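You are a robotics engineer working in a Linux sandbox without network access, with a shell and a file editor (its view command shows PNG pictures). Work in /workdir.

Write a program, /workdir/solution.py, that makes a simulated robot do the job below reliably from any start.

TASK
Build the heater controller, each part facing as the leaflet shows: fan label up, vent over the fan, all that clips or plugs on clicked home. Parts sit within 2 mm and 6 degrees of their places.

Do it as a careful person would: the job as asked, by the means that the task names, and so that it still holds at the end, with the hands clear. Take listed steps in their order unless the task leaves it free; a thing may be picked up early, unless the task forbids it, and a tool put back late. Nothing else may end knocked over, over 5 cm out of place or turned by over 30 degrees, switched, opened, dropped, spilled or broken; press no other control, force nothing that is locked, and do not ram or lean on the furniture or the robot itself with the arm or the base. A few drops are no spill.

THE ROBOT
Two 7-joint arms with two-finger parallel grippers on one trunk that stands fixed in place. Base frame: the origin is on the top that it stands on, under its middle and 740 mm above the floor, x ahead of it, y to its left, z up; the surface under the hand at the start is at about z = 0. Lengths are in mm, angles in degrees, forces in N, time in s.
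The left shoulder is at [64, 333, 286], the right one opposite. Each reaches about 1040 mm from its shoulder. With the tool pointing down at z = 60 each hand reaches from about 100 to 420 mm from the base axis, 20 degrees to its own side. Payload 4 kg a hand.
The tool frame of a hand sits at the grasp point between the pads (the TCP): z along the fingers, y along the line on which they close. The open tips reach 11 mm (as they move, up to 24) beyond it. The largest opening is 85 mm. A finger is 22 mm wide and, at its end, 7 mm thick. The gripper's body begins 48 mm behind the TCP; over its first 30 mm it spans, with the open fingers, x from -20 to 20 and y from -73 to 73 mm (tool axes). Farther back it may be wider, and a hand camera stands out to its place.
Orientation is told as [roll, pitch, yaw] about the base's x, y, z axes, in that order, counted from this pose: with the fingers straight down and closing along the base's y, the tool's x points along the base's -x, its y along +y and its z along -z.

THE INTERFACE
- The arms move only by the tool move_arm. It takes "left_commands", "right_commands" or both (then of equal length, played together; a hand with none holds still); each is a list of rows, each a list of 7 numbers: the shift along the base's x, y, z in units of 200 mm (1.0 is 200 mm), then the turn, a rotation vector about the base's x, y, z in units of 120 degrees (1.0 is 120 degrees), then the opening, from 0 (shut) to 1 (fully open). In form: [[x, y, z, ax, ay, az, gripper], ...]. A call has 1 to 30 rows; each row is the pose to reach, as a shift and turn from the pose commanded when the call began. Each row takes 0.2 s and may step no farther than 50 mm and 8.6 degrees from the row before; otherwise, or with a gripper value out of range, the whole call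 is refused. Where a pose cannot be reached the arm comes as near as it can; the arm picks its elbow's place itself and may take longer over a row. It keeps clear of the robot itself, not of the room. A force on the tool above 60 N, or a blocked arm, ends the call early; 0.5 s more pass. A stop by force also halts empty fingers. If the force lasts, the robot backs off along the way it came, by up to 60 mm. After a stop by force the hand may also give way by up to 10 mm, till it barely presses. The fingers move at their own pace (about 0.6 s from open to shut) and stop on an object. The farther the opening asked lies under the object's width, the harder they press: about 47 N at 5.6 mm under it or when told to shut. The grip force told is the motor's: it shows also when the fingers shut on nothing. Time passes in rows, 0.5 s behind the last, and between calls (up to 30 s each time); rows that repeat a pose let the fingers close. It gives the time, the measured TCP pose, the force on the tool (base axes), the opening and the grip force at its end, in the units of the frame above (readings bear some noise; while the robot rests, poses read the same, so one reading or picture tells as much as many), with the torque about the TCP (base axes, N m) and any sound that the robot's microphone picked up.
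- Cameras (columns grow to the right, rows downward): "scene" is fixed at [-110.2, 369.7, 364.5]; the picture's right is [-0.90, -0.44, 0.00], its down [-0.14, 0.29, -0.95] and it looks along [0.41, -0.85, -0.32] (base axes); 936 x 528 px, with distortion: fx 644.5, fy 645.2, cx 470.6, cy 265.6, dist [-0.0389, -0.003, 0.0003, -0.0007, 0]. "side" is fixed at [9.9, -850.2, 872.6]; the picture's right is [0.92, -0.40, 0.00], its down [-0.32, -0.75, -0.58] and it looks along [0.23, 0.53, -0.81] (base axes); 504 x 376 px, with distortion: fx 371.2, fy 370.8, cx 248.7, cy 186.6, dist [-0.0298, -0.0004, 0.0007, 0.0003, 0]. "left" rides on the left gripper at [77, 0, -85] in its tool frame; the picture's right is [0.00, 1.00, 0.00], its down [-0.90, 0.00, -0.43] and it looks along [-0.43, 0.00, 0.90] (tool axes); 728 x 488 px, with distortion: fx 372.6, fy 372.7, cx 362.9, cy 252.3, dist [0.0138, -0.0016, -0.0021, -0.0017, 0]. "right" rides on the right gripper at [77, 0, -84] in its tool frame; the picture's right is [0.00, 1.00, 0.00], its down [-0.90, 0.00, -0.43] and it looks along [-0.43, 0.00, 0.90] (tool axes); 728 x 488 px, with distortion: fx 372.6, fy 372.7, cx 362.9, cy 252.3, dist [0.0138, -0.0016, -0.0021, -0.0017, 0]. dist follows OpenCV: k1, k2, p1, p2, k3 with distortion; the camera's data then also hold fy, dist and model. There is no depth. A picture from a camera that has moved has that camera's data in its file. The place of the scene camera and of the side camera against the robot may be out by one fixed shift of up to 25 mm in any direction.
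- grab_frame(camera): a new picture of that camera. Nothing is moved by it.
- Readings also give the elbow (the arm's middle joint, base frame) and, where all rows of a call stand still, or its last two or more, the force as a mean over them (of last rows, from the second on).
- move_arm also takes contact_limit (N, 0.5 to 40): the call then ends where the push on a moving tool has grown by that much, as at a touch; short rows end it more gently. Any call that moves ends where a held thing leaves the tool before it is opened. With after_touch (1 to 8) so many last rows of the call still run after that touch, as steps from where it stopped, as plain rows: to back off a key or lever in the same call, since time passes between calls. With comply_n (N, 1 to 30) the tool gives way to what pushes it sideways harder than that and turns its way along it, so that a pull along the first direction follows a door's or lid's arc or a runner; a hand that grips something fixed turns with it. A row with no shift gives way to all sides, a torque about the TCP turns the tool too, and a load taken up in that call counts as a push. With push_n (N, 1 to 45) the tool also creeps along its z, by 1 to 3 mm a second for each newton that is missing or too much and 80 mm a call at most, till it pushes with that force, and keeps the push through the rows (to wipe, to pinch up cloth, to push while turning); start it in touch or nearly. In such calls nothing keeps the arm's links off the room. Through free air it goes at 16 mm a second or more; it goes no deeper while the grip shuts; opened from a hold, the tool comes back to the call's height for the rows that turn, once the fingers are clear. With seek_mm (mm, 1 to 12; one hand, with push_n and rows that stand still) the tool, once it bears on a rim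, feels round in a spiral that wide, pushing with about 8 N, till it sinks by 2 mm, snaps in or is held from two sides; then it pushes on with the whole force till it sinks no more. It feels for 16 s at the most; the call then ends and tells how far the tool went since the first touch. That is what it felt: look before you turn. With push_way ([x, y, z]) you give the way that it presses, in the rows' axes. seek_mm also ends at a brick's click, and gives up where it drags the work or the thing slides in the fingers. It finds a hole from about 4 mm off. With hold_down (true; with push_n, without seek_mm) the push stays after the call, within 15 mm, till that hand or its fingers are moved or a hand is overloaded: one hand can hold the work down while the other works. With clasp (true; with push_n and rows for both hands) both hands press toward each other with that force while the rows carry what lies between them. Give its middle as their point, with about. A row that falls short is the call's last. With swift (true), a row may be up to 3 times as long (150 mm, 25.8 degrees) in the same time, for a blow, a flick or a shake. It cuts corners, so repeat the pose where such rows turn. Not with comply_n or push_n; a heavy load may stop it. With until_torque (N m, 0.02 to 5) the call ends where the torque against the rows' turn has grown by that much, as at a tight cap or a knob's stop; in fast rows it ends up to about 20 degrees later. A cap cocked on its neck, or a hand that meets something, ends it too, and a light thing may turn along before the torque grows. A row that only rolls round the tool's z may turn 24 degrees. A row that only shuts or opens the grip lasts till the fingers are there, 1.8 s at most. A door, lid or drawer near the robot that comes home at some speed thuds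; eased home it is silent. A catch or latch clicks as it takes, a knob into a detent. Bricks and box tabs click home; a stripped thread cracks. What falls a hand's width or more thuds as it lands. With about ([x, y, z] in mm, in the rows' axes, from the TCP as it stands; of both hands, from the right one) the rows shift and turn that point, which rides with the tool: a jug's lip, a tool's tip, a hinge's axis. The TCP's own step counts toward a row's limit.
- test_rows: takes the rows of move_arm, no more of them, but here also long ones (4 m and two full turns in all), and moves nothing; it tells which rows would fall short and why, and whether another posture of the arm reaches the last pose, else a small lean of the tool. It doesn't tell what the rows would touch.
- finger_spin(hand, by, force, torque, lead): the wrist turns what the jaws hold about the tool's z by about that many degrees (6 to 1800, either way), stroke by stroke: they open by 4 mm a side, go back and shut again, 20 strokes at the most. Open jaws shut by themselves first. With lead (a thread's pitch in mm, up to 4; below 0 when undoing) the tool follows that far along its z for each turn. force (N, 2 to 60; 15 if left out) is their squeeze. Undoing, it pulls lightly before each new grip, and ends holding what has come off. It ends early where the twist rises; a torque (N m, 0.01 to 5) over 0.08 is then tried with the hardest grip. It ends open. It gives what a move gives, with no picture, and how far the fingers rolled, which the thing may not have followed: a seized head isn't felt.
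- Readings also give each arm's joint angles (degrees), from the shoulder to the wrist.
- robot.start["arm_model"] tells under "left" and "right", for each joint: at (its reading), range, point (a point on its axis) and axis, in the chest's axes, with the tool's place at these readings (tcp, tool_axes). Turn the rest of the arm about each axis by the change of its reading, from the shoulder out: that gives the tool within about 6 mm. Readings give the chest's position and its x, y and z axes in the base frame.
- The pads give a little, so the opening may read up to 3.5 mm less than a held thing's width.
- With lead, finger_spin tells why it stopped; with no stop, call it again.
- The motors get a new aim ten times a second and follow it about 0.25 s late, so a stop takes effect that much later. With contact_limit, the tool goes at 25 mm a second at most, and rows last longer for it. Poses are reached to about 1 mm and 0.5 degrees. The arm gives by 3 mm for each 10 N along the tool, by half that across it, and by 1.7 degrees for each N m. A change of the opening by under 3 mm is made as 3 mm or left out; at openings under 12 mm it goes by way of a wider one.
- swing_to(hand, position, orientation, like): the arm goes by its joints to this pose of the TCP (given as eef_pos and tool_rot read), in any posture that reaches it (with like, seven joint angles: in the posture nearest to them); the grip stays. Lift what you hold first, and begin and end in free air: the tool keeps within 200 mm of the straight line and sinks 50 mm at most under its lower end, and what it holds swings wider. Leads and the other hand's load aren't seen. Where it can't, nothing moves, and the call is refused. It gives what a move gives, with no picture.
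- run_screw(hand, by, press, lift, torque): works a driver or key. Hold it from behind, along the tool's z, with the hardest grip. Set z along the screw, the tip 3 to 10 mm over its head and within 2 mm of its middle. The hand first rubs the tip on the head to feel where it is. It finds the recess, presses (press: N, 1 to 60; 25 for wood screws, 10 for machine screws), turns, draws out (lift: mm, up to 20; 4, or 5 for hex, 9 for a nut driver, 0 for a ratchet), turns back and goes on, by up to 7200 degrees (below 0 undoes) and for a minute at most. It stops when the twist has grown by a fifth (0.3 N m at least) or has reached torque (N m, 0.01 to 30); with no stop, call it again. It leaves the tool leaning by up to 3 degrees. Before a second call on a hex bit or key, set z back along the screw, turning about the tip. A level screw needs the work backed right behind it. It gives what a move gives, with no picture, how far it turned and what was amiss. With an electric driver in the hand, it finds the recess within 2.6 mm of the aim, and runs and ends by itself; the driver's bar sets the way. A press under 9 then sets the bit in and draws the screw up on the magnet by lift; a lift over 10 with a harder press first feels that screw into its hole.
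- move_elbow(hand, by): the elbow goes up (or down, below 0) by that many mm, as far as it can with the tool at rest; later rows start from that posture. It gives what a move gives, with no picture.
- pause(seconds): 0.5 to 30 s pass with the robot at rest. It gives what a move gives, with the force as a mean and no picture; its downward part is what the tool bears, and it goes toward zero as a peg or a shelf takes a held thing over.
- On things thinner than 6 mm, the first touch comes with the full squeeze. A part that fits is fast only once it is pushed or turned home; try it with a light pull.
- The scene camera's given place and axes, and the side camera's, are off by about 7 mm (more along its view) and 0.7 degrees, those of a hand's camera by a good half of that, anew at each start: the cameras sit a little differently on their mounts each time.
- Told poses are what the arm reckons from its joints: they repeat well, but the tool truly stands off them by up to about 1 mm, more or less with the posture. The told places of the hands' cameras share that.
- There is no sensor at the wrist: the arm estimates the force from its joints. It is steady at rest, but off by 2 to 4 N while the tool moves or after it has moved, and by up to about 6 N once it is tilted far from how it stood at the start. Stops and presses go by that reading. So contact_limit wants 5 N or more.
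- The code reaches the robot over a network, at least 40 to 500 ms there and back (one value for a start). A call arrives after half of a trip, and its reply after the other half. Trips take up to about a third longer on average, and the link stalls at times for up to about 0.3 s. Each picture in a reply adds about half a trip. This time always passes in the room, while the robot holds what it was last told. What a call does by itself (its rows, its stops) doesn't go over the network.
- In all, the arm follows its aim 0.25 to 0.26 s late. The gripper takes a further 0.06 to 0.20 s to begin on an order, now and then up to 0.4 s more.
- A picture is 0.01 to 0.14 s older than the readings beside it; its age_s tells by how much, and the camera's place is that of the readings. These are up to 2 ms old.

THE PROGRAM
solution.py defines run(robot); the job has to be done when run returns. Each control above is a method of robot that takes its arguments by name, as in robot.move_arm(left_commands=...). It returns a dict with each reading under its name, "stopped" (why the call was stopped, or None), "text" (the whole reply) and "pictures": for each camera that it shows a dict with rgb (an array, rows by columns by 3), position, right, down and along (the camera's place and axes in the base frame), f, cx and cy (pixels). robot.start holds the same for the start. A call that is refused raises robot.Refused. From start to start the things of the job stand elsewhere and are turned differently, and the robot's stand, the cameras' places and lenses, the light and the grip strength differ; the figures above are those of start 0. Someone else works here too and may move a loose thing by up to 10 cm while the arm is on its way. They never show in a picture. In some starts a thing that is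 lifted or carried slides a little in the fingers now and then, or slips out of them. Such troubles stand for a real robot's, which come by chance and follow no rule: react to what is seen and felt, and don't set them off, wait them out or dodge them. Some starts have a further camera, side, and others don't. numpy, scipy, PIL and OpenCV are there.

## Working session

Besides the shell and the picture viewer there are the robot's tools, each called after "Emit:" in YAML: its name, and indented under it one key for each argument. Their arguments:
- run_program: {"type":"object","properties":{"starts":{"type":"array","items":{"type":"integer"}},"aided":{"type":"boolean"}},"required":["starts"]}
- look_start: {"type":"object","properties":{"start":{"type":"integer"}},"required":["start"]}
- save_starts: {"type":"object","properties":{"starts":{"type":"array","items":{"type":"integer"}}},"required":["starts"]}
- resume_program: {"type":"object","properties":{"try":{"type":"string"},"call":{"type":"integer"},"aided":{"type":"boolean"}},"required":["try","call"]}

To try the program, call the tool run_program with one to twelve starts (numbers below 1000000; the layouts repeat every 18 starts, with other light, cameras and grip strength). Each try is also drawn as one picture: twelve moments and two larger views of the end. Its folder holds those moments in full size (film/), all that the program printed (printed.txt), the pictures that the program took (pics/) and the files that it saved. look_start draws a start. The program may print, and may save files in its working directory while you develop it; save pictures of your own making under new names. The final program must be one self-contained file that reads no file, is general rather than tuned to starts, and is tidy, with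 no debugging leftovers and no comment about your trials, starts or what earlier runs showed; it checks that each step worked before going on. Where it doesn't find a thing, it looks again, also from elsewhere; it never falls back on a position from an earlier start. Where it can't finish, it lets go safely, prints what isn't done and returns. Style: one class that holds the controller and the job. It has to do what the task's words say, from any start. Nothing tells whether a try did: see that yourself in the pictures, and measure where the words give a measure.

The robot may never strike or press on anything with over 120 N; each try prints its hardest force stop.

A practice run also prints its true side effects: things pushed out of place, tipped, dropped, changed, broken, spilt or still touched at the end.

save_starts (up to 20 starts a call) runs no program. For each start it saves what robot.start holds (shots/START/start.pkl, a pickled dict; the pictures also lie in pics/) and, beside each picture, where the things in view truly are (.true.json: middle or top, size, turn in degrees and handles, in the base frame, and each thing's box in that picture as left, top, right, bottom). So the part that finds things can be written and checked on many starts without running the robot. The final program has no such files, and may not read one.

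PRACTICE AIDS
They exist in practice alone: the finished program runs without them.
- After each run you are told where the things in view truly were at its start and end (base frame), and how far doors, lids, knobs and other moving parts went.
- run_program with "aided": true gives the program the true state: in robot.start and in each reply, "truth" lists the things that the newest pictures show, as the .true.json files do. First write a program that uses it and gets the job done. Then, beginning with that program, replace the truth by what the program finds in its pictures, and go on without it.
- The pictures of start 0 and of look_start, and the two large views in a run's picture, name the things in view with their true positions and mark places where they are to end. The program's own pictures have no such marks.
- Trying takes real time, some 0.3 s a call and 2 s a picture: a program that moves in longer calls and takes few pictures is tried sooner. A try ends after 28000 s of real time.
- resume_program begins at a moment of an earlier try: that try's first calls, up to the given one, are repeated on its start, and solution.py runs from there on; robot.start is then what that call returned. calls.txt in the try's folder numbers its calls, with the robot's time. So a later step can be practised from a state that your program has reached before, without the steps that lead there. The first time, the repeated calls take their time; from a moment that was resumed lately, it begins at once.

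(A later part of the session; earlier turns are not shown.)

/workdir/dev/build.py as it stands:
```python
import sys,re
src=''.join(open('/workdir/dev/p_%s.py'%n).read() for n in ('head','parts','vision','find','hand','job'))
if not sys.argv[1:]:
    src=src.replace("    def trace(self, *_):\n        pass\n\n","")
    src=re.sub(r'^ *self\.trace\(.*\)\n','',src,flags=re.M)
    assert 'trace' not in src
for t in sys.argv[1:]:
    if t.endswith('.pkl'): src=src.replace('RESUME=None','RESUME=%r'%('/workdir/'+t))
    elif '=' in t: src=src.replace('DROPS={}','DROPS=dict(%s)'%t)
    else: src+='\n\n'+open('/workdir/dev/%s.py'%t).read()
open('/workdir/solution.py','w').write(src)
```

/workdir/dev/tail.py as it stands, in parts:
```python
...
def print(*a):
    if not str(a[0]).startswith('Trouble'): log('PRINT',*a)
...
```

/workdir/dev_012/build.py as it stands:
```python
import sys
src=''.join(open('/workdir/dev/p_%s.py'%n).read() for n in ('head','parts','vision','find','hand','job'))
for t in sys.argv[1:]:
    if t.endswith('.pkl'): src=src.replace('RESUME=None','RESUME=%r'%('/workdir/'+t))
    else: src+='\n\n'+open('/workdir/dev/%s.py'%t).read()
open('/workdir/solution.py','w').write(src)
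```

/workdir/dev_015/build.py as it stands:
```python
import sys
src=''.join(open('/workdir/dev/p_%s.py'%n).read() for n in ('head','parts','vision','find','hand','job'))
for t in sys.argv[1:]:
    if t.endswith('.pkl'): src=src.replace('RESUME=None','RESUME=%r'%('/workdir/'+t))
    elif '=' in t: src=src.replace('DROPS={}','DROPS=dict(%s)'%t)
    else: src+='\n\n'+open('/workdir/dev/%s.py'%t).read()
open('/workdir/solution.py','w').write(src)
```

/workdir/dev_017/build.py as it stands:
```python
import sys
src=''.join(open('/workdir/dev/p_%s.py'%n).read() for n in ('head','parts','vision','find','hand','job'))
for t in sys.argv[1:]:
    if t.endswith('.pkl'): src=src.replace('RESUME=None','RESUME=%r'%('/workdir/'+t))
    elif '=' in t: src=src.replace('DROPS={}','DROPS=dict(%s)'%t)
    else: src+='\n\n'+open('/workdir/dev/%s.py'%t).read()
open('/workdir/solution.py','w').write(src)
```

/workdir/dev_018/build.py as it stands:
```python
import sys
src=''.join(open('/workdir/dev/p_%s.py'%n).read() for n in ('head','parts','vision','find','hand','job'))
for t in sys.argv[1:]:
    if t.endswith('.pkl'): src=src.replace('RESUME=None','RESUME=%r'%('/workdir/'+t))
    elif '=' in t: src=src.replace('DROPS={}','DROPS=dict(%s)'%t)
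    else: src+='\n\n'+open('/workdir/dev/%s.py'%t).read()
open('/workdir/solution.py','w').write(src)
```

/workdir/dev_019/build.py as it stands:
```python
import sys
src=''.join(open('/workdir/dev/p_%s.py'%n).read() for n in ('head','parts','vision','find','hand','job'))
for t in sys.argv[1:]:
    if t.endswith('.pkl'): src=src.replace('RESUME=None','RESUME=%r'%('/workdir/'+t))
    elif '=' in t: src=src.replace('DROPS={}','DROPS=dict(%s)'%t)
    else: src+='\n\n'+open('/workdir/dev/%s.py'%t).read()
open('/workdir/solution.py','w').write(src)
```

View /tmp/a.png

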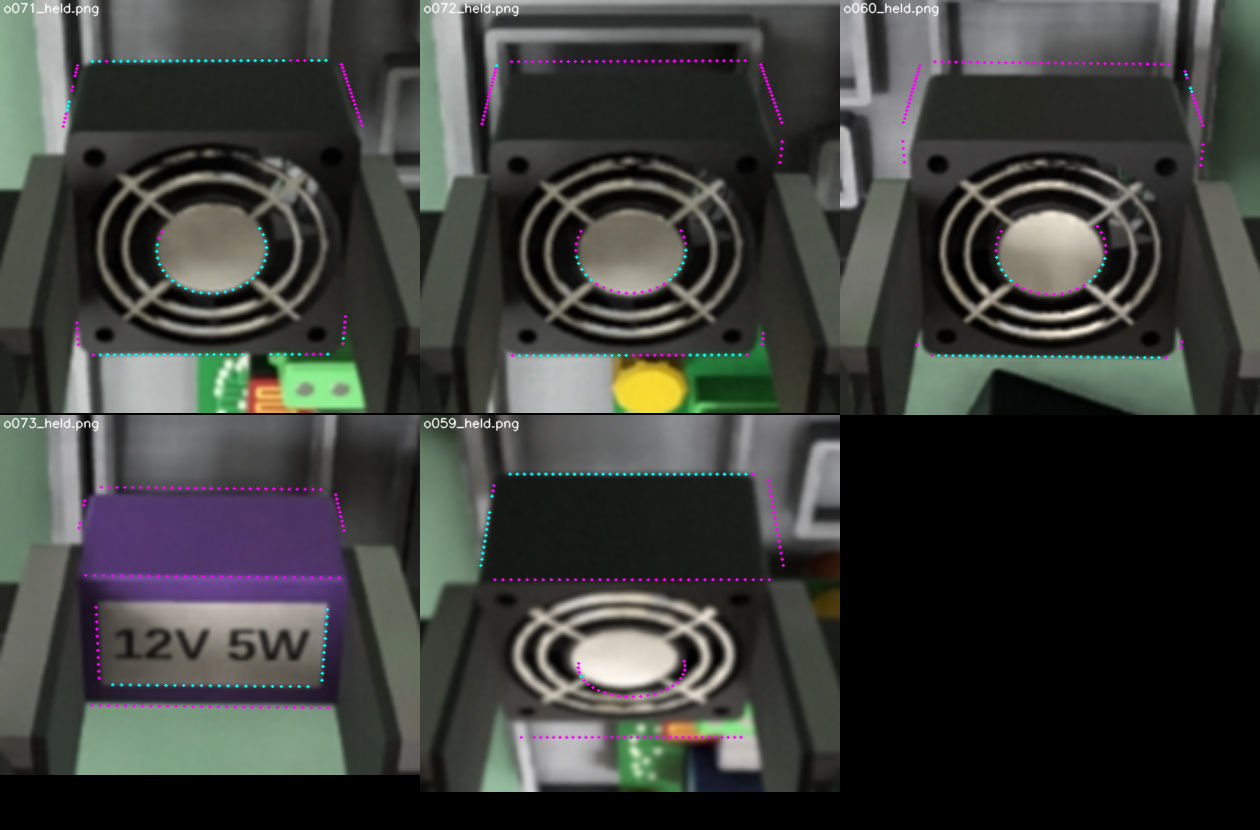

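```bash
cd /workdir && python3 dev/build.py && cp solution.py final_036.py && wc -l solution.py && awk 'length>120' solution.py | wc -l; python3 -m pyflakes solution.py 2>&1 | head; grep -c '^class ' solution.py; grep -n -i -E "open\(|pickle|truth|trace|start [0-9]|imwrite" solution.py; diff final_032.py solution.py
```

```text
2039 solution.py
0
python3.13: No module named pyflakes
1
147a148,149
> # The print on a top: its lines, their turn, the size of their block, and whether they are light (1) or dark (-1).
> PRINTS = {'relay': (('12V', '10A'), 0, (9.6, 10.2), 1), 'power': (('12V 5W',), 90, (24.2, 4.8), -1)}
841a844,860
> def reads_reversed(view, name, T):
>     """Whether the print on a part shows it to be turned half round from T."""
>     lines, angle, size, sign = PRINTS[name]
>     ink = np.zeros((300, 500), np.uint8)
>     for k, text in enumerate(lines):
>         cv2.putText(ink, text, (20, 100 + 106 * k), cv2.FONT_HERSHEY_SIMPLEX, 3, 255, 12)
>     x, y, w, h = cv2.boundingRect(ink)
>     ink = cv2.resize(ink[y:y + h, x:x + w], tuple(round(5 * s) for s in size), interpolation=cv2.INTER_AREA)
>     ink = sign * np.pad(ink, 3).astype(np.float32)
>     v, u = np.indices(np.add(ink.shape, 10))
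>     top = T @ shift(z=size_of(KINDS[name].solids)[2]) @ turn('z', angle)
>     seen = sample(view.rgb[..., 0], project(view, apply(top, np.stack([u - u.mean(), v.mean() - v, 0 * u], -1) / 5)))
>     ink, seen = (cv2.GaussianBlur(image, (0, 0), 1.0) - cv2.GaussianBlur(image, (0, 0), 5) for image in (ink, seen))
>     forward, reverse = (cv2.matchTemplate(np.rot90(seen, k).copy(), ink, cv2.TM_CCOEFF_NORMED).max() for k in (0, 2))
>     return reverse > forward + 0.1
> 
> 
1499c1518,1519
<             thing.T = T
---
>             reversed_print = thing.name in PRINTS and T[2, 2] > 0.9 and reads_reversed(view, thing.name, T)
>             thing.T = T @ turn('z', 180 * reversed_print)
1640c1660,1661
<         plans = []
---
>         # Print is to read the right way, even if the part has to be set down and taken anew for that.
>         plans, half_turn = [], 12 / (1 + len(self.dead_ends)) if thing.name in PRINTS else 0.8 * (thing.name in LYING)
1649c1670
<                         turning += 0.8 * (thing.name in LYING and spin != 0)
---
>                         turning += half_turn * (spin != 0)
```

Emit:
run_program:
  starts: [505,506,508,511,513,514,516,517,519,520,521,522]

```text
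start 505: the program ran to its end; ended at 1059 s after 843 calls; force stops 0; side effects: none; picture: runs/036_start505/film.png
truly, at the start (base frame, mm): controller base middle [268.0, -426.0, 13.0], turned -148.0 degrees; controller board middle [353.0, -237.0, 17.0], turned -88.0 degrees; cooling fan middle [132.0, -600.0, 10.0], turned 119.0 degrees; power module middle [119.0, -703.0, 11.0], turned 101.0 degrees; humidity sensor middle [149.0, -789.0, 12.0], turned -120.0 degrees; board spacer middle [377.0, -116.0, 5.0], turned 52.0 degrees; board spacer middle [167.0, -96.0, 5.0], turned -11.0 degrees; board spacer middle [409.0, -72.0, 5.0], turned 123.0 degrees; board spacer middle [259.0, -170.0, 5.0], turned 91.0 degrees; board clip middle [242.0, -220.0, 6.0], turned -142.0 degrees; board clip middle [422.0, -145.0, 6.0], turned -74.0 degrees; board clip middle [347.0, -68.0, 6.0], turned -115.0 degrees; board clip middle [479.0, -124.0, 6.0], turned -149.0 degrees; relay middle [192.0, -244.0, 8.0], turned 119.0 degrees; relay middle [617.0, -140.0, 8.0], turned 83.0 degrees; radio module middle [246.0, -262.0, 9.0], turned -99.0 degrees
truly, at the end (base frame, mm): controller base middle [270.0, -425.0, 13.0], turned -149.0 degrees; controller board middle [295.0, -411.0, 19.0], turned -149.0 degrees; cooling fan middle [233.0, -478.0, 15.0], turned 121.0 degrees; power module middle [215.0, -424.0, 16.0], turned -149.0 degrees; humidity sensor middle [191.0, -438.0, 17.0], turned -149.0 degrees; board spacer middle [344.0, -405.0, 10.0], turned 13.0 degrees; board spacer middle [266.0, -452.0, 10.0], turned -99.0 degrees; board spacer middle [322.0, -370.0, 10.0], turned 78.0 degrees; board spacer middle [245.0, -416.0, 10.0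], turned 33.0 degrees; board clip middle [245.0, -416.0, 23.0], turned 159.0 degrees; board clip middle [322.0, -369.0, 23.0], turned -117.0 degrees; board clip middle [344.0, -405.0, 23.0], turned -174.0 degrees; board clip middle [267.0, -452.0, 23.0], turned 152.0 degrees; relay middle [319.0, -396.0, 28.0], turned -148.0 degrees; relay middle [303.0, -406.0, 28.0], turned -149.0 degrees; radio module middle [284.0, -417.0, 25.0], turned -149.0 degrees
The heater controller is built.

start 506: the program ran to its end; ended at 1336 s after 1236 calls; force stops 0; side effects: none; picture: runs/036_start506/film.png
truly, at the start (base frame, mm): controller base middle [207.0, 114.0, 13.0], turned -139.0 degrees; controller board middle [400.0, 256.0, 17.0], turned -145.0 degrees; cooling fan middle [152.0, 352.0, 10.0], turned -52.0 degrees; power module middle [-8.0, -88.0, 11.0], turned 170.0 degrees; humidity sensor middle [33.0, 109.0, 12.0], turned 141.0 degrees; board spacer middle [235.0, 329.0, 5.0], turned -17.0 degrees; board spacer middle [99.0, 273.0, 5.0], turned 47.0 degrees; board spacer middle [610.0, 258.0, 5.0], turned -169.0 degrees; board spacer middle [540.0, 165.0, 5.0], turned 115.0 degrees; board clip middle [351.0, 321.0, 6.0], turned -56.0 degrees; board clip middle [95.0, 47.0, 6.0], turned 17.0 degrees; board clip middle [461.0, 215.0, 6.0], turned 69.0 degrees; board clip middle [255.0, 248.0, 6.0], turned -138.0 degrees; relay middle [456.0, 447.0, 8.0], turned 141.0 degrees; relay middle [296.0, 416.0, 8.0], turned 70.0 degrees; radio module middle [619.0, 130.0, 9.0], turned 64.0 degrees
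truly, at the end (base frame, mm): controller base middle [210.0, 117.0, 13.0], turned -139.0 degrees; controller board middle [231.0, 135.0, 19.0], turned -139.0 degrees; cooling fan middle [183.0, 58.0, 15.0], turned -49.0 degrees; power module middle [155.0, 108.0, 16.0], turned -139.0 degrees; humidity sensor middle [134.0, 89.0, 17.0], turned -138.0 degrees; board spacer middle [279.0, 150.0, 10.0], turned -35.0 degrees; board spacer middle [183.0, 121.0, 10.0], turned 122.0 degrees; board spacer middle [212.0, 90.0, 10.0], turned 144.0 degrees; board spacer middle [251.0, 181.0, 10.0], turned 124.0 degrees; board clip middle [211.0, 90.0, 23.0], turned -120.0 degrees; board clip middle [184.0, 121.0, 23.0], turned -2.0 degrees; board clip middle [279.0, 149.0, 23.0], turned 80.0 degrees; board clip middle [251.0, 181.0, 23.0], turned -142.0 degrees; relay middle [253.0, 154.0, 28.0], turned -139.0 degrees; relay middle [238.0, 141.0, 28.0], turned -139.0 degrees; radio module middle [222.0, 127.0, 25.0], turned -139.0 degrees
The heater controller is built.

start 508: the program ran to its end; ended at 1468 s after 933 calls; force stops 0; side effects: none; picture: runs/036_start508/film.png
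truly, at the start (base frame, mm): controller base middle [325.0, -290.0, 13.0], turned -90.0 degrees; controller board middle [409.0, -103.0, 17.0], turned -96.0 degrees; cooling fan middle [102.0, -437.0, 10.0], turned -139.0 degrees; power module middle [205.0, -382.0, 11.0], turned -151.0 degrees; humidity sensor middle [158.0, -604.0, 12.0], turned 48.0 degrees; board spacer middle [272.0, -148.0, 5.0], turned -145.0 degrees; board spacer middle [392.0, -10.0, 5.0], turned 122.0 degrees; board spacer middle [10.0, -82.0, 5.0], turned 51.0 degrees; board spacer middle [429.0, -19.0, 5.0], turned 151.0 degrees; board clip middle [353.0, 13.0, 6.0], turned -111.0 degrees; board clip middle [126.0, -218.0, 6.0], turned 142.0 degrees; board clip middle [514.0, -4.0, 6.0], turned -70.0 degrees; board clip middle [550.0, 20.0, 6.0], turned -87.0 degrees; relay middle [216.0, -93.0, 8.0], turned -134.0 degrees; relay middle [180.0, -297.0, 8.0], turned 100.0 degrees; radio module middle [473.0, -107.0, 9.0], turned 8.0 degrees
truly, at the end (base frame, mm): controller base middle [328.0, -290.0, 13.0], turned -90.0 degrees; controller board middle [329.0, -262.0, 19.0], turned -90.0 degrees; cooling fan middle [355.0, -349.0, 15.0], turned 0.0 degrees; power module middle [299.0, -337.0, 16.0], turned -90.0 degrees; humidity sensor middle [299.0, -365.0, 17.0], turned 90.0 degrees; board spacer middle [349.0, -307.0, 10.0], turned 110.0 degrees; relay middle [329.0, -253.0, 28.0], turned -90.0 degrees; radio module middle [329.0, -274.0, 25.0], turned -90.0 degrees; controller hood middle [328.0, -290.0, 32.0], turned -90.0 degrees; display module middle [328.0, -290.0, 57.0], turned -90.0 degrees; red control knob middle [298.0, -228.0, 56.0], turned 112.0 degrees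; red control knob middle [298.0, -352.0, 56.0], turned 19.0 degrees; race disc middle [275.0, 730.0, 7.0], turned -90.0 degrees; ball cage middle [275.0, 865.0, 7.0], turned -80.0 degrees; desiccant pod middle [385.0, 875.0, 20.0], turned -90.0 degrees; ball holder middle [415.0, 750.0, 4.0], turned -90.0 degrees
The heater controller is built.

start 511: the program ran to its end; ended at 1395 s after 975 calls; force stops 1, the hardest at 60 N; side effects: none; picture: runs/036_start511/film.png
truly, at the start (base frame, mm): controller base middle [275.0, 60.0, 13.0], turned -90.0 degrees; controller board middle [350.0, 276.0, 17.0], turned -77.0 degrees; cooling fan middle [150.0, 77.0, 10.0], turned -92.0 degrees; power module middle [110.0, -48.0, 11.0], turned -167.0 degrees; humidity sensor middle [110.0, -266.0, 12.0], turned 12.0 degrees; board spacer middle [456.0, 368.0, 5.0], turned 57.0 degrees; board spacer middle [276.0, 420.0, 5.0], turned 112.0 degrees; board spacer middle [203.0, 315.0, 5.0], turned 77.0 degrees; board spacer middle [307.0, 193.0, 5.0], turned 11.0 degrees; board clip middle [426.0, 137.0, 6.0], turned -143.0 degrees; board clip middle [297.0, -104.0, 6.0], turned 180.0 degrees; board clip middle [162.0, 137.0, 6.0], turned -139.0 degrees; board clip middle [379.0, 69.0, 6.0], turned -53.0 degrees; relay middle [199.0, 263.0, 8.0], turned 128.0 degrees; relay middle [204.0, 202.0, 8.0], turned -59.0 degrees; radio module middle [144.0, 260.0, 9.0], turned -139.0 degrees
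truly, at the end (base frame, mm): controller base middle [276.0, 57.0, 13.0], turned -90.0 degrees; controller board middle [276.0, 85.0, 19.0], turned -90.0 degrees; cooling fan middle [302.0, -2.0, 15.0], turned -90.0 degrees; power module middle [246.0, 10.0, 16.0], turned -90.0 degrees; board clip middle [255.0, 130.0, 23.0], turned -165.0 degrees; board clip middle [255.0, 40.0, 23.0], turned -153.0 degrees; relay middle [276.0, 114.0, 28.0], turned -89.0 degrees; relay middle [276.0, 93.0, 28.0], turned -90.0 degrees; radio module middle [276.0, 73.0, 25.0], turned -90.0 degrees; terminal plug middle [276.0, 54.0, 26.0], turned -91.0 degrees; controller hood middle [276.0, 57.0, 32.0], turned -90.0 degrees; display module middle [276.0, 57.0, 57.0], turned -90.0 degrees; red control knob middle [246.0, -5.0, 56.0], turned -116.0 degrees; red control knob middle [246.0, 119.0, 56.0], turned 47.0 degrees; spool platter middle [225.0, 680.0, 10.0], turned -90.0 degrees; turntable base middle [285.0, 880.0, 31.0], turned -90.0 degrees
The heater controller is built.

start 513: the program ran to its end; ended at 1256 s after 1040 calls; force stops 0; side effects: none; picture: runs/036_start513/film.png
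truly, at the start (base frame, mm): controller base middle [285.0, -441.0, 13.0], turned -84.0 degrees; controller board middle [373.0, -189.0, 17.0], turned -98.0 degrees; cooling fan middle [94.0, -495.0, 10.0], turned 57.0 degrees; power module middle [126.0, -619.0, 11.0], turned -73.0 degrees; humidity sensor middle [422.0, -615.0, 12.0], turned -96.0 degrees; board spacer middle [447.0, -211.0, 5.0], turned 140.0 degrees; board spacer middle [172.0, -220.0, 5.0], turned -162.0 degrees; board spacer middle [167.0, -441.0, 5.0], turned -95.0 degrees; board spacer middle [282.0, -251.0, 5.0], turned -77.0 degrees; board clip middle [174.0, -514.0, 6.0], turned 130.0 degrees; board clip middle [253.0, 8.0, 6.0], turned -128.0 degrees; board clip middle [185.0, -402.0, 6.0], turned 145.0 degrees; board clip middle [448.0, -141.0, 6.0], turned 125.0 degrees; relay middle [399.0, -326.0, 8.0], turned 4.0 degrees; relay middle [106.0, -141.0, 8.0], turned 67.0 degrees; radio module middle [182.0, -176.0, 9.0], turned 74.0 degrees
truly, at the end (base frame, mm): controller base middle [285.0, -441.0, 13.0], turned -85.0 degrees; controller board middle [282.0, -413.0, 19.0], turned -85.0 degrees; cooling fan middle [315.0, -498.0, 15.0], turned 95.0 degrees; humidity sensor middle [261.0, -518.0, 17.0], turned -85.0 degrees; board spacer middle [307.0, -456.0, 10.0], turned 69.0 degrees; board spacer middle [258.0, -370.0, 10.0], turned -150.0 degrees; board spacer middle [265.0, -460.0, 10.0], turned -95.0 degrees; board spacer middle [300.0, -366.0, 10.0], turned -115.0 degrees; board clip middle [258.0, -370.0, 23.0], turned 179.0 degrees; board clip middle [300.0, -366.0, 23.0], turned 147.0 degrees; board clip middle [265.0, -459.0, 23.0], turned 179.0 degrees; board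 clip middle [307.0, -456.0, 23.0], turned 84.0 degrees; relay middle [282.0, -404.0, 28.0], turned -86.0 degrees; relay middle [280.0, -384.0, 29.0], turned -85.0 degrees; radio module middle [283.0, -425.0, 25.0], turned -86.0 degrees; terminal plug middle [285.0, -444.0, 27.0], turned 95.0 degrees
Trouble with the relay: the fingers did not close on it.
The heater controller is built.

start 514: the program ran to its end; ended at 1724 s after 1121 calls; force stops 0; side effects: none; picture: runs/036_start514/film.png
truly, at the start (base frame, mm): controller base middle [323.0, -330.0, 13.0], turned 88.0 degrees; controller board middle [407.0, -134.0, 17.0], turned -106.0 degrees; cooling fan middle [107.0, -431.0, 10.0], turned -67.0 degrees; power module middle [172.0, -578.0, 11.0], turned -162.0 degrees; humidity sensor middle [380.0, -520.0, 12.0], turned -174.0 degrees; board spacer middle [228.0, -470.0, 5.0], turned -51.0 degrees; board spacer middle [181.0, -258.0, 5.0], turned -52.0 degrees; board spacer middle [109.0, -115.0, 5.0], turned -141.0 degrees; board spacer middle [142.0, -103.0, 5.0], turned -82.0 degrees; board clip middle [287.0, -74.0, 6.0], turned 173.0 degrees; board clip middle [166.0, -423.0, 6.0], turned -96.0 degrees; board clip middle [159.0, -214.0, 6.0], turned 14.0 degrees; board clip middle [395.0, 10.0, 6.0], turned 178.0 degrees; relay middle [217.0, -324.0, 8.0], turned 95.0 degrees; relay middle [490.0, -35.0, 8.0], turned -70.0 degrees; radio module middle [44.0, -76.0, 9.0], turned 163.0 degrees
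truly, at the end (base frame, mm): controller base middle [325.0, -331.0, 13.0], turned 89.0 degrees; controller board middle [325.0, -360.0, 19.0], turned 89.0 degrees; power module middle [356.0, -285.0, 16.0], turned 89.0 degrees; humidity sensor middle [356.0, -257.0, 17.0], turned -91.0 degrees; board spacer middle [345.0, -405.0, 10.0], turned 35.0 degrees; board spacer middle [347.0, -315.0, 10.0], turned -37.0 degrees; board spacer middle [304.0, -314.0, 10.0], turned -127.0 degrees; board spacer middle [303.0, -404.0, 10.0], turned 142.0 degrees; board clip middle [303.0, -404.0, 23.0], turned 112.0 degrees; board clip middle [346.0, -315.0, 23.0], turned -98.0 degrees; board clip middle [304.0, -314.0, 23.0], turned 28.0 degrees; board clip middle [345.0, -405.0, 23.0], turned 117.0 degrees; relay middle [325.0, -369.0, 28.0], turned 89.0 degrees; relay middle [324.0, -389.0, 28.0], turned 89.0 degrees; radio module middle [325.0, -348.0, 25.0], turned 89.0 degrees; terminal plug middle [325.0, -329.0, 26.0], turned -91.0 degrees
Trouble with the plug: the right arm fell short.
Trouble with the hood: the right arm was stopped: stopped in row 2 (right hand): the held thing left the tool; the commanded pose is now the measured one.
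The heater controller is built.

start 516: the program ran to its end; ended at 1021 s after 923 calls; force stops 0; side effects: none; picture: runs/036_start516/film.png
truly, at the start (base frame, mm): controller base middle [205.0, 6.0, 13.0], turned -86.0 degrees; controller board middle [248.0, 180.0, 17.0], turned -75.0 degrees; cooling fan middle [257.0, -382.0, 10.0], turned -139.0 degrees; power module middle [26.0, -231.0, 11.0], turned -100.0 degrees; humidity sensor middle [91.0, -70.0, 12.0], turned -133.0 degrees; board spacer middle [112.0, 207.0, 5.0], turned -91.0 degrees; board spacer middle [147.0, -135.0, 5.0], turned 63.0 degrees; board spacer middle [352.0, 222.0, 5.0], turned -51.0 degrees; board spacer middle [167.0, 163.0, 5.0], turned 35.0 degrees; board clip middle [325.0, -172.0, 6.0], turned -74.0 degrees; board clip middle [281.0, 298.0, 6.0], turned -73.0 degrees; board clip middle [43.0, 189.0, 6.0], turned -109.0 degrees; board clip middle [173.0, 282.0, 6.0], turned -128.0 degrees; relay middle [373.0, -29.0, 8.0], turned -144.0 degrees; relay middle [344.0, -94.0, 8.0], turned -125.0 degrees; radio module middle [335.0, 89.0, 9.0], turned -20.0 degrees
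truly, at the end (base frame, mm): controller base middle [207.0, 9.0, 13.0], turned -86.0 degrees; controller board middle [205.0, 37.0, 19.0], turned -86.0 degrees; cooling fan middle [237.0, -48.0, 15.0], turned -176.0 degrees; power module middle [180.0, -40.0, 16.0], turned -86.0 degrees; humidity sensor middle [182.0, -68.0, 17.0], turned -86.0 degrees; board spacer middle [229.0, -6.0, 10.0], turned -61.0 degrees; board spacer middle [187.0, -9.0, 10.0], turned 65.0 degrees; board clip middle [181.0, 81.0, 23.0], turned -25.0 degrees; board clip middle [223.0, 84.0, 23.0], turned -84.0 degrees; board clip middle [229.0, -6.0, 23.0], turned -136.0 degrees; board clip middle [187.0, -9.0, 23.0], turned -94.0 degrees; relay middle [204.0, 46.0, 28.0], turned -86.0 degrees; relay middle [203.0, 66.0, 28.0], turned -86.0 degrees; radio module middle [206.0, 25.0, 25.0], turned -86.0 degrees; terminal plug middle [207.0, 7.0, 26.0], turned -85.0 degrees; controller hood middle [207.0, 9.0, 32.0], turned -86.0 degrees
The heater controller is built.

start 517: the program ran to its end; ended at 1330 s after 1045 calls; force stops 0; side effects: none; picture: runs/036_start517/film.png
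truly, at the start (base frame, mm): controller base middle [235.0, -423.0, 13.0], turned -93.0 degrees; controller board middle [340.0, -231.0, 17.0], turned -90.0 degrees; cooling fan middle [6.0, -551.0, 10.0], turned -135.0 degrees; power module middle [180.0, -635.0, 11.0], turned 40.0 degrees; humidity sensor middle [301.0, -548.0, 12.0], turned -24.0 degrees; board spacer middle [61.0, -570.0, 5.0], turned -94.0 degrees; board spacer middle [316.0, -100.0, 5.0], turned -112.0 degrees; board spacer middle [276.0, -98.0, 5.0], turned 166.0 degrees; board spacer middle [377.0, -407.0, 5.0], turned -171.0 degrees; board clip middle [418.0, -380.0, 6.0], turned 155.0 degrees; board clip middle [97.0, 21.0, 6.0], turned -89.0 degrees; board clip middle [272.0, -298.0, 6.0], turned -10.0 degrees; board clip middle [377.0, -78.0, 6.0], turned -89.0 degrees; relay middle [195.0, -248.0, 8.0], turned 26.0 degrees; relay middle [402.0, -170.0, 8.0], turned -78.0 degrees; radio module middle [265.0, -229.0, 9.0], turned 68.0 degrees
truly, at the end (base frame, mm): controller base middle [235.0, -427.0, 13.0], turned -94.0 degrees; controller board middle [237.0, -399.0, 19.0], turned -94.0 degrees; cooling fan middle [258.0, -487.0, 15.0], turned -94.0 degrees; power module middle [202.0, -472.0, 16.0], turned -94.0 degrees; humidity sensor middle [200.0, -500.0, 17.0], turned -93.0 degrees; board spacer middle [213.0, -442.0, 10.0], turned -83.0 degrees; board spacer middle [255.0, -445.0, 10.0], turned 159.0 degrees; board clip middle [255.0, -445.0, 23.0], turned -105.0 degrees; board clip middle [261.0, -355.0, 23.0], turned -16.0 degrees; relay middle [238.0, -390.0, 28.0], turned -94.0 degrees; relay middle [239.0, -371.0, 29.0], turned -94.0 degrees; radio module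 middle [237.0, -411.0, 25.0], turned -94.0 degrees; controller hood middle [235.0, -427.0, 32.0], turned -94.0 degrees; display module middle [235.0, -427.0, 57.0], turned -94.0 degrees; red control knob middle [201.0, -487.0, 56.0], turned 82.0 degrees; red control knob middle [209.0, -363.0, 56.0], turned -62.0 degrees
The heater controller is built.

start 519: the program ran to its end; ended at 1011 s after 854 calls; force stops 0; side effects: none; picture: runs/036_start519/film.png
truly, at the start (base frame, mm): controller base middle [299.0, -466.0, 13.0], turned -89.0 degrees; controller board middle [387.0, -207.0, 17.0], turned -87.0 degrees; cooling fan middle [137.0, -488.0, 10.0], turned 1.0 degrees; power module middle [54.0, -548.0, 11.0], turned -34.0 degrees; humidity sensor middle [279.0, -828.0, 12.0], turned 7.0 degrees; board spacer middle [309.0, -38.0, 5.0], turned 99.0 degrees; board spacer middle [456.0, -241.0, 5.0], turned 92.0 degrees; board spacer middle [312.0, -196.0, 5.0], turned -115.0 degrees; board spacer middle [154.0, -265.0, 5.0], turned 77.0 degrees; board clip middle [496.0, -216.0, 6.0], turned 111.0 degrees; board clip middle [281.0, -256.0, 6.0], turned 137.0 degrees; board clip middle [252.0, -301.0, 6.0], turned 14.0 degrees; board clip middle [237.0, -348.0, 6.0], turned 7.0 degrees; relay middle [463.0, -393.0, 8.0], turned -85.0 degrees; relay middle [531.0, -173.0, 8.0], turned 11.0 degrees; radio module middle [229.0, -102.0, 9.0], turned 111.0 degrees
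truly, at the end (base frame, mm): controller base middle [300.0, -467.0, 13.0], turned -89.0 degrees; controller board middle [300.0, -439.0, 19.0], turned -89.0 degrees; cooling fan middle [326.0, -527.0, 15.0], turned 1.0 degrees; power module middle [270.0, -515.0, 16.0], turned -89.0 degrees; humidity sensor middle [270.0, -543.0, 17.0], turned 90.0 degrees; board clip middle [279.0, -485.0, 23.0], turned 37.0 degrees; relay middle [299.0, -430.0, 28.0], turned -89.0 degrees; relay middle [299.0, -410.0, 28.0], turned -89.0 degrees; radio module middle [300.0, -451.0, 25.0], turned -90.0 degrees; terminal plug middle [300.0, -470.0, 27.0], turned -89.0 degrees; controller hood middle [300.0, -467.0, 32.0], turned -90.0 degrees; display module middle [300.0, -467.0, 58.0], turned -89.0 degrees; red control knob middle [269.0, -406.0, 56.0], turned 162.0 degrees; red control knob middle [270.0, -530.0, 56.0], turned 113.0 degrees; ball cage middle [275.0, 715.0, 7.0], turned -80.0 degrees; race disc middle [275.0, 580.0, 7.0], turned -90.0 degrees
The heater controller is built.

start 520: the program ran to its end; ended at 1419 s after 1050 calls; force stops 1, the hardest at 60 N; side effects: none; picture: runs/036_start520/film.png
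truly, at the start (base frame, mm): controller base middle [330.0, 38.0, 13.0], turned -90.0 degrees; controller board middle [375.0, 200.0, 17.0], turned -90.0 degrees; cooling fan middle [262.0, -133.0, 10.0], turned -157.0 degrees; power module middle [83.0, 78.0, 11.0], turned 78.0 degrees; humidity sensor middle [269.0, -276.0, 12.0], turned -119.0 degrees; board spacer middle [207.0, -19.0, 5.0], turned 43.0 degrees; board spacer middle [515.0, 375.0, 5.0], turned -142.0 degrees; board spacer middle [219.0, 127.0, 5.0], turned 57.0 degrees; board spacer middle [343.0, 386.0, 5.0], turned 35.0 degrees; board clip middle [322.0, 217.0, 6.0], turned -142.0 degrees; board clip middle [435.0, -8.0, 6.0], turned 172.0 degrees; board clip middle [154.0, 69.0, 6.0], turned 11.0 degrees; board clip middle [236.0, 204.0, 6.0], turned 20.0 degrees; relay middle [436.0, 109.0, 8.0], turned -150.0 degrees; relay middle [271.0, 329.0, 8.0], turned 168.0 degrees; radio module middle [269.0, 267.0, 9.0], turned -57.0 degrees
truly, at the end (base frame, mm): controller base middle [333.0, 39.0, 13.0], turned -91.0 degrees; controller board middle [333.0, 67.0, 19.0], turned -91.0 degrees; cooling fan middle [358.0, -21.0, 15.0], turned 179.0 degrees; power module middle [302.0, -8.0, 16.0], turned -91.0 degrees; humidity sensor middle [302.0, -35.0, 17.0], turned -91.0 degrees; board spacer middle [313.0, 112.0, 10.0], turned 42.0 degrees; board spacer middle [311.0, 22.0, 10.0], turned 157.0 degrees; board spacer middle [355.0, 112.0, 10.0], turned 34.0 degrees; board spacer middle [353.0, 22.0, 10.0], turned -23.0 degrees; board clip middle [355.0, 112.0, 23.0], turned -158.0 degrees; board clip middle [353.0, 22.0, 23.0], turned -175.0 degrees; board clip middle [313.0, 112.0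, 23.0], turned 39.0 degrees; board clip middle [311.0, 22.0, 23.0], turned 5.0 degrees; relay middle [333.0, 76.0, 28.0], turned -90.0 degrees; relay middle [333.0, 96.0, 28.0], turned -90.0 degrees; radio module middle [333.0, 55.0, 25.0], turned -91.0 degrees
Trouble with the relay: the left arm was stopped: stopped in row 20 (left hand): the held thing left the tool; the commanded pose is now the measured one.
Trouble with the relay: the left arm was stopped: stopped in row 1 (left hand): the held thing left the tool; the commanded pose is now the measured one.
Trouble with the plug: the left arm was stopped: stopped in row 6 (left hand): the held thing left the tool; the commanded pose is now the measured one.
The heater controller is built.

start 521: the program ran to its end; ended at 1170 s after 1041 calls; force stops 0; side effects: none; picture: runs/036_start521/film.png
truly, at the start (base frame, mm): controller base middle [308.0, 131.0, 13.0], turned -135.0 degrees; controller board middle [461.0, 224.0, 17.0], turned -142.0 degrees; cooling fan middle [97.0, 90.0, 10.0], turned -70.0 degrees; power module middle [106.0, -7.0, 11.0], turned 49.0 degrees; humidity sensor middle [142.0, 271.0, 12.0], turned 37.0 degrees; board spacer middle [596.0, 391.0, 5.0], turned -14.0 degrees; board spacer middle [440.0, 300.0, 5.0], turned -83.0 degrees; board spacer middle [385.0, 322.0, 5.0], turned -141.0 degrees; board spacer middle [486.0, 474.0, 5.0], turned -21.0 degrees; board clip middle [417.0, 357.0, 6.0], turned -97.0 degrees; board clip middle [345.0, 7.0, 6.0], turned 67.0 degrees; board clip middle [175.0, 129.0, 6.0], turned 17.0 degrees; board clip middle [631.0, 162.0, 6.0], turned 114.0 degrees; relay middle [633.0, 241.0, 8.0], turned 26.0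 degrees; relay middle [454.0, 79.0, 8.0], turned -55.0 degrees; radio module middle [310.0, 335.0, 9.0], turned 80.0 degrees
truly, at the end (base frame, mm): controller base middle [312.0, 129.0, 13.0], turned -135.0 degrees; controller board middle [333.0, 149.0, 19.0], turned -135.0 degrees; cooling fan middle [288.0, 69.0, 15.0], turned -135.0 degrees; power module middle [258.0, 117.0, 16.0], turned -135.0 degrees; humidity sensor middle [238.0, 97.0, 17.0], turned 44.0 degrees; board clip middle [379.0, 166.0, 23.0], turned -127.0 degrees; board clip middle [349.0, 195.0, 23.0], turned 66.0 degrees; board clip middle [315.0, 102.0, 23.0], turned 1.0 degrees; board clip middle [285.0, 132.0, 23.0], turned 68.0 degrees; relay middle [354.0, 169.0, 28.0], turned -135.0 degrees; relay middle [339.0, 155.0, 28.0], turned -135.0 degrees; radio module middle [324.0, 140.0, 25.0], turned -136.0 degrees; terminal plug middle [311.0, 127.0, 27.0], turned -135.0 degrees; controller hood middle [312.0, 129.0, 32.0], turned -135.0 degrees; display module middle [312.0, 129.0, 57.0], turned -135.0 degrees; red control knob middle [247.0, 107.0, 56.0], turned 22.0 degrees
Trouble with the fan: the right arm was stopped: stopped in row 2 (right hand): the held thing left the tool; the commanded pose is now the measured one.
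The heater controller is built.

start 522: the program ran to its end; ended at 1108 s after 870 calls; force stops 0; side effects: none; picture: runs/036_start522/film.png
truly, at the start (base frame, mm): controller base middle [325.0, -390.0, 13.0], turned -90.0 degrees; controller board middle [357.0, -176.0, 17.0], turned -94.0 degrees; cooling fan middle [287.0, -604.0, 10.0], turned 165.0 degrees; power module middle [398.0, -587.0, 11.0], turned 98.0 degrees; humidity sensor middle [200.0, -419.0, 12.0], turned 145.0 degrees; board spacer middle [180.0, -357.0, 5.0], turned -125.0 degrees; board spacer middle [241.0, -295.0, 5.0], turned 35.0 degrees; board spacer middle [442.0, -153.0, 5.0], turned 76.0 degrees; board spacer middle [237.0, -369.0, 5.0], turned -38.0 degrees; board clip middle [105.0, -433.0, 6.0], turned 68.0 degrees; board clip middle [174.0, -30.0, 6.0], turned 100.0 degrees; board clip middle [231.0, -215.0, 6.0], turned -161.0 degrees; board clip middle [448.0, -340.0, 6.0], turned -82.0 degrees; relay middle [190.0, -317.0, 8.0], turned 30.0 degrees; relay middle [410.0, -396.0, 8.0], turned -135.0 degrees; radio module middle [425.0, -93.0, 9.0], turned 17.0 degrees
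truly, at the end (base frame, mm): controller base middle [326.0, -391.0, 13.0], turned -91.0 degrees; controller board middle [327.0, -363.0, 19.0], turned -91.0 degrees; cooling fan middle [352.0, -450.0, 15.0], turned 179.0 degrees; power module middle [296.0, -437.0, 16.0], turned -91.0 degrees; humidity sensor middle [295.0, -465.0, 17.0], turned 89.0 degrees; board spacer middle [305.0, -407.0, 10.0], turned -112.0 degrees; board spacer middle [307.0, -317.0, 10.0], turned -40.0 degrees; board spacer middle [349.0, -318.0, 10.0], turned 59.0 degrees; board spacer middle [347.0, -408.0, 10.0], turned -40.0 degrees; board clip middle [305.0, -407.0, 23.0], turned 127.0 degrees; board clip middle [349.0, -318.0, 23.0], turned 39.0 degrees; board clip middle [347.0, -408.0, 23.0], turned 152.0 degrees; board clip middle [307.0, -317.0, 23.0], turned -70.0 degrees; relay middle [327.0, -354.0, 29.0], turned -90.0 degrees; relay middle [328.0, -334.0, 28.0], turned -91.0 degrees; radio module middle [327.0, -375.0, 25.0], turned -91.0 degrees
The heater controller is built.
```

```bash
cd /workdir; ls runs/036_start505 runs/036_start505/film; ls runs/036_start505/pics | tail -4; python3 - <<'E'
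import glob,cv2,numpy as np
fs=[sorted(glob.glob(d+'/pics/*.png'))[-1] for d in sorted(glob.glob('runs/036_*'))]
ims=[]
for f in fs:
    i=cv2.resize(cv2.imread(f),(546,366)); i=(255*(i/255)**.7).astype(np.uint8); cv2.putText(i,f.split('/')[1],(3,14),0,.5,(255,255,0),1,cv2.LINE_AA); ims.append(i)
cv2.imwrite('/tmp/a.png',np.vstack([np.hstack(ims[k:k+3]) for k in range(0,12,3)]))
print(cv2.imread('runs/036_start505/film.png').shape)
E
```

```text
runs/036_start505:
calls.txt
film
film.png
pics
printed.txt
solution.py

runs/036_start505/film:
00_0s.png
01_34s.png
02_95s.png
03_133s.png
04_185s.png
05_260s.png
06_363s.png
07_502s.png
08_686s.png
09_807s.png
10_942s.png
11_1059s.png
879_right.json
879_right.png
896_right.json
896_right.png
(1000, 1280, 3)
```

View /tmp/a.png

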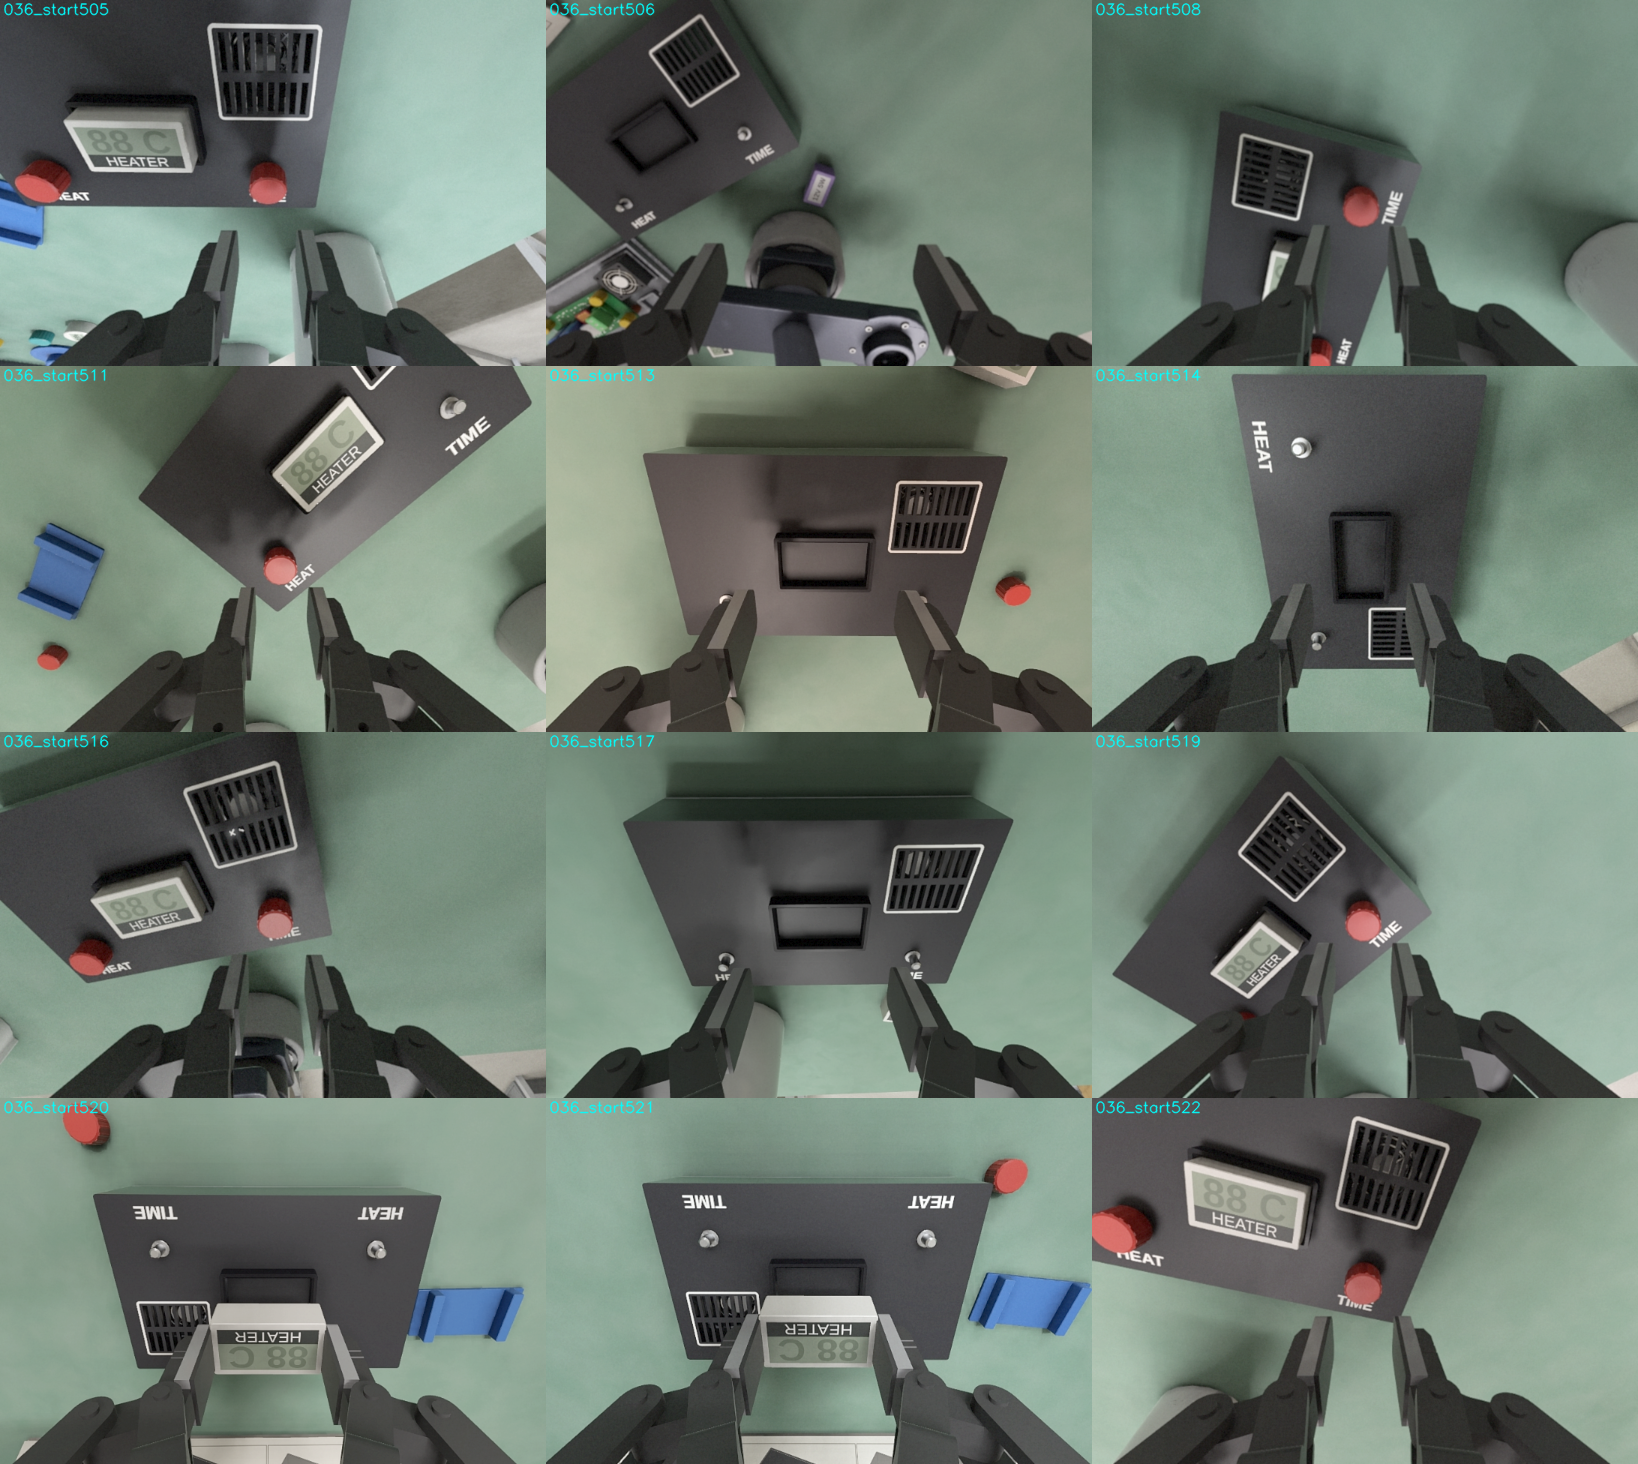

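View /workdir/runs/036_start514/film.png

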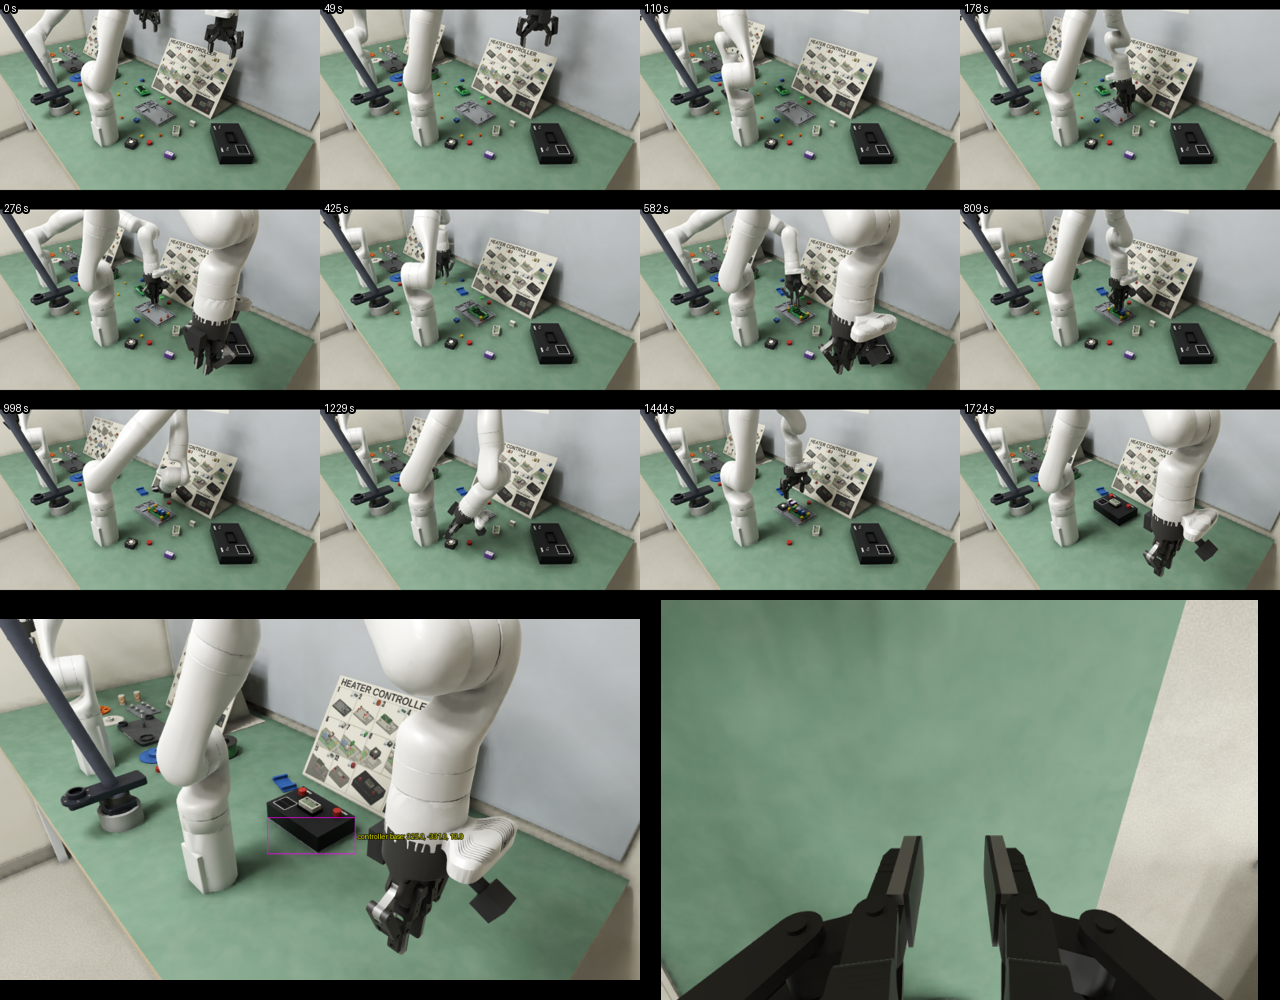

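```bash
cd /workdir && python3 - <<'E'
import glob,cv2,numpy as np,os
ds=sorted(glob.glob('runs/036_*'))
def sheet(ims,out): cv2.imwrite(out,np.vstack([np.hstack(ims[k:k+3]) for k in range(0,12,3)]))
A=[];B=[]
for d in ds:
    f=max(glob.glob(d+'/pics/*.png'),key=lambda f:int(os.path.basename(f).split('_')[0]))
    i=cv2.resize(cv2.imread(f),(546,366)); i=(255*(i/255)**.7).astype(np.uint8); cv2.putText(i,d[5:]+' '+os.path.basename(f),(3,14),0,.5,(255,255,0),1,cv2.LINE_AA); A.append(i)
    j=cv2.imread(d+'/film.png')[618:982,:640].copy(); cv2.putText(j,d[5:],(3,14),0,.5,(255,0,0),1,cv2.LINE_AA); B.append(j)
sheet(A,'/tmp/a.png'); sheet(B,'/tmp/b.png')
E
tail -n 20 runs/036_*/printed.txt | cut -c1-150 | grep -v '^$' | grep -v 'is built' | head -40; head -3 runs/036_start511/calls.txt | cut -c1-200; grep -i -c stop runs/036_start511/calls.txt; cmp solution.py runs/036_start505/solution.py && echo same
```

```text
==> runs/036_start505/printed.txt <==
==> runs/036_start506/printed.txt <==
==> runs/036_start508/printed.txt <==
==> runs/036_start511/printed.txt <==
==> runs/036_start513/printed.txt <==
Trouble with the relay: the fingers did not close on it.
==> runs/036_start514/printed.txt <==
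Trouble with the plug: the right arm fell short.
Trouble with the hood: the right arm was stopped: stopped in row 2 (right hand): the held thing left the tool; the commanded pose is now the measured 
==> runs/036_start516/printed.txt <==
==> runs/036_start517/printed.txt <==
==> runs/036_start519/printed.txt <==
==> runs/036_start520/printed.txt <==
Trouble with the relay: the left arm was stopped: stopped in row 20 (left hand): the held thing left the tool; the commanded pose is now the measured 
Trouble with the relay: the left arm was stopped: stopped in row 1 (left hand): the held thing left the tool; the commanded pose is now the measured o
Trouble with the plug: the left arm was stopped: stopped in row 6 (left hand): the held thing left the tool; the commanded pose is now the measured on
==> runs/036_start521/printed.txt <==
Trouble with the fan: the right arm was stopped: stopped in row 2 (right hand): the held thing left the tool; the commanded pose is now the measured o
==> runs/036_start522/printed.txt <==
1 1.5 s move_arm
2 2.7 s move_arm
3 4.5 s move_arm
0
same
```

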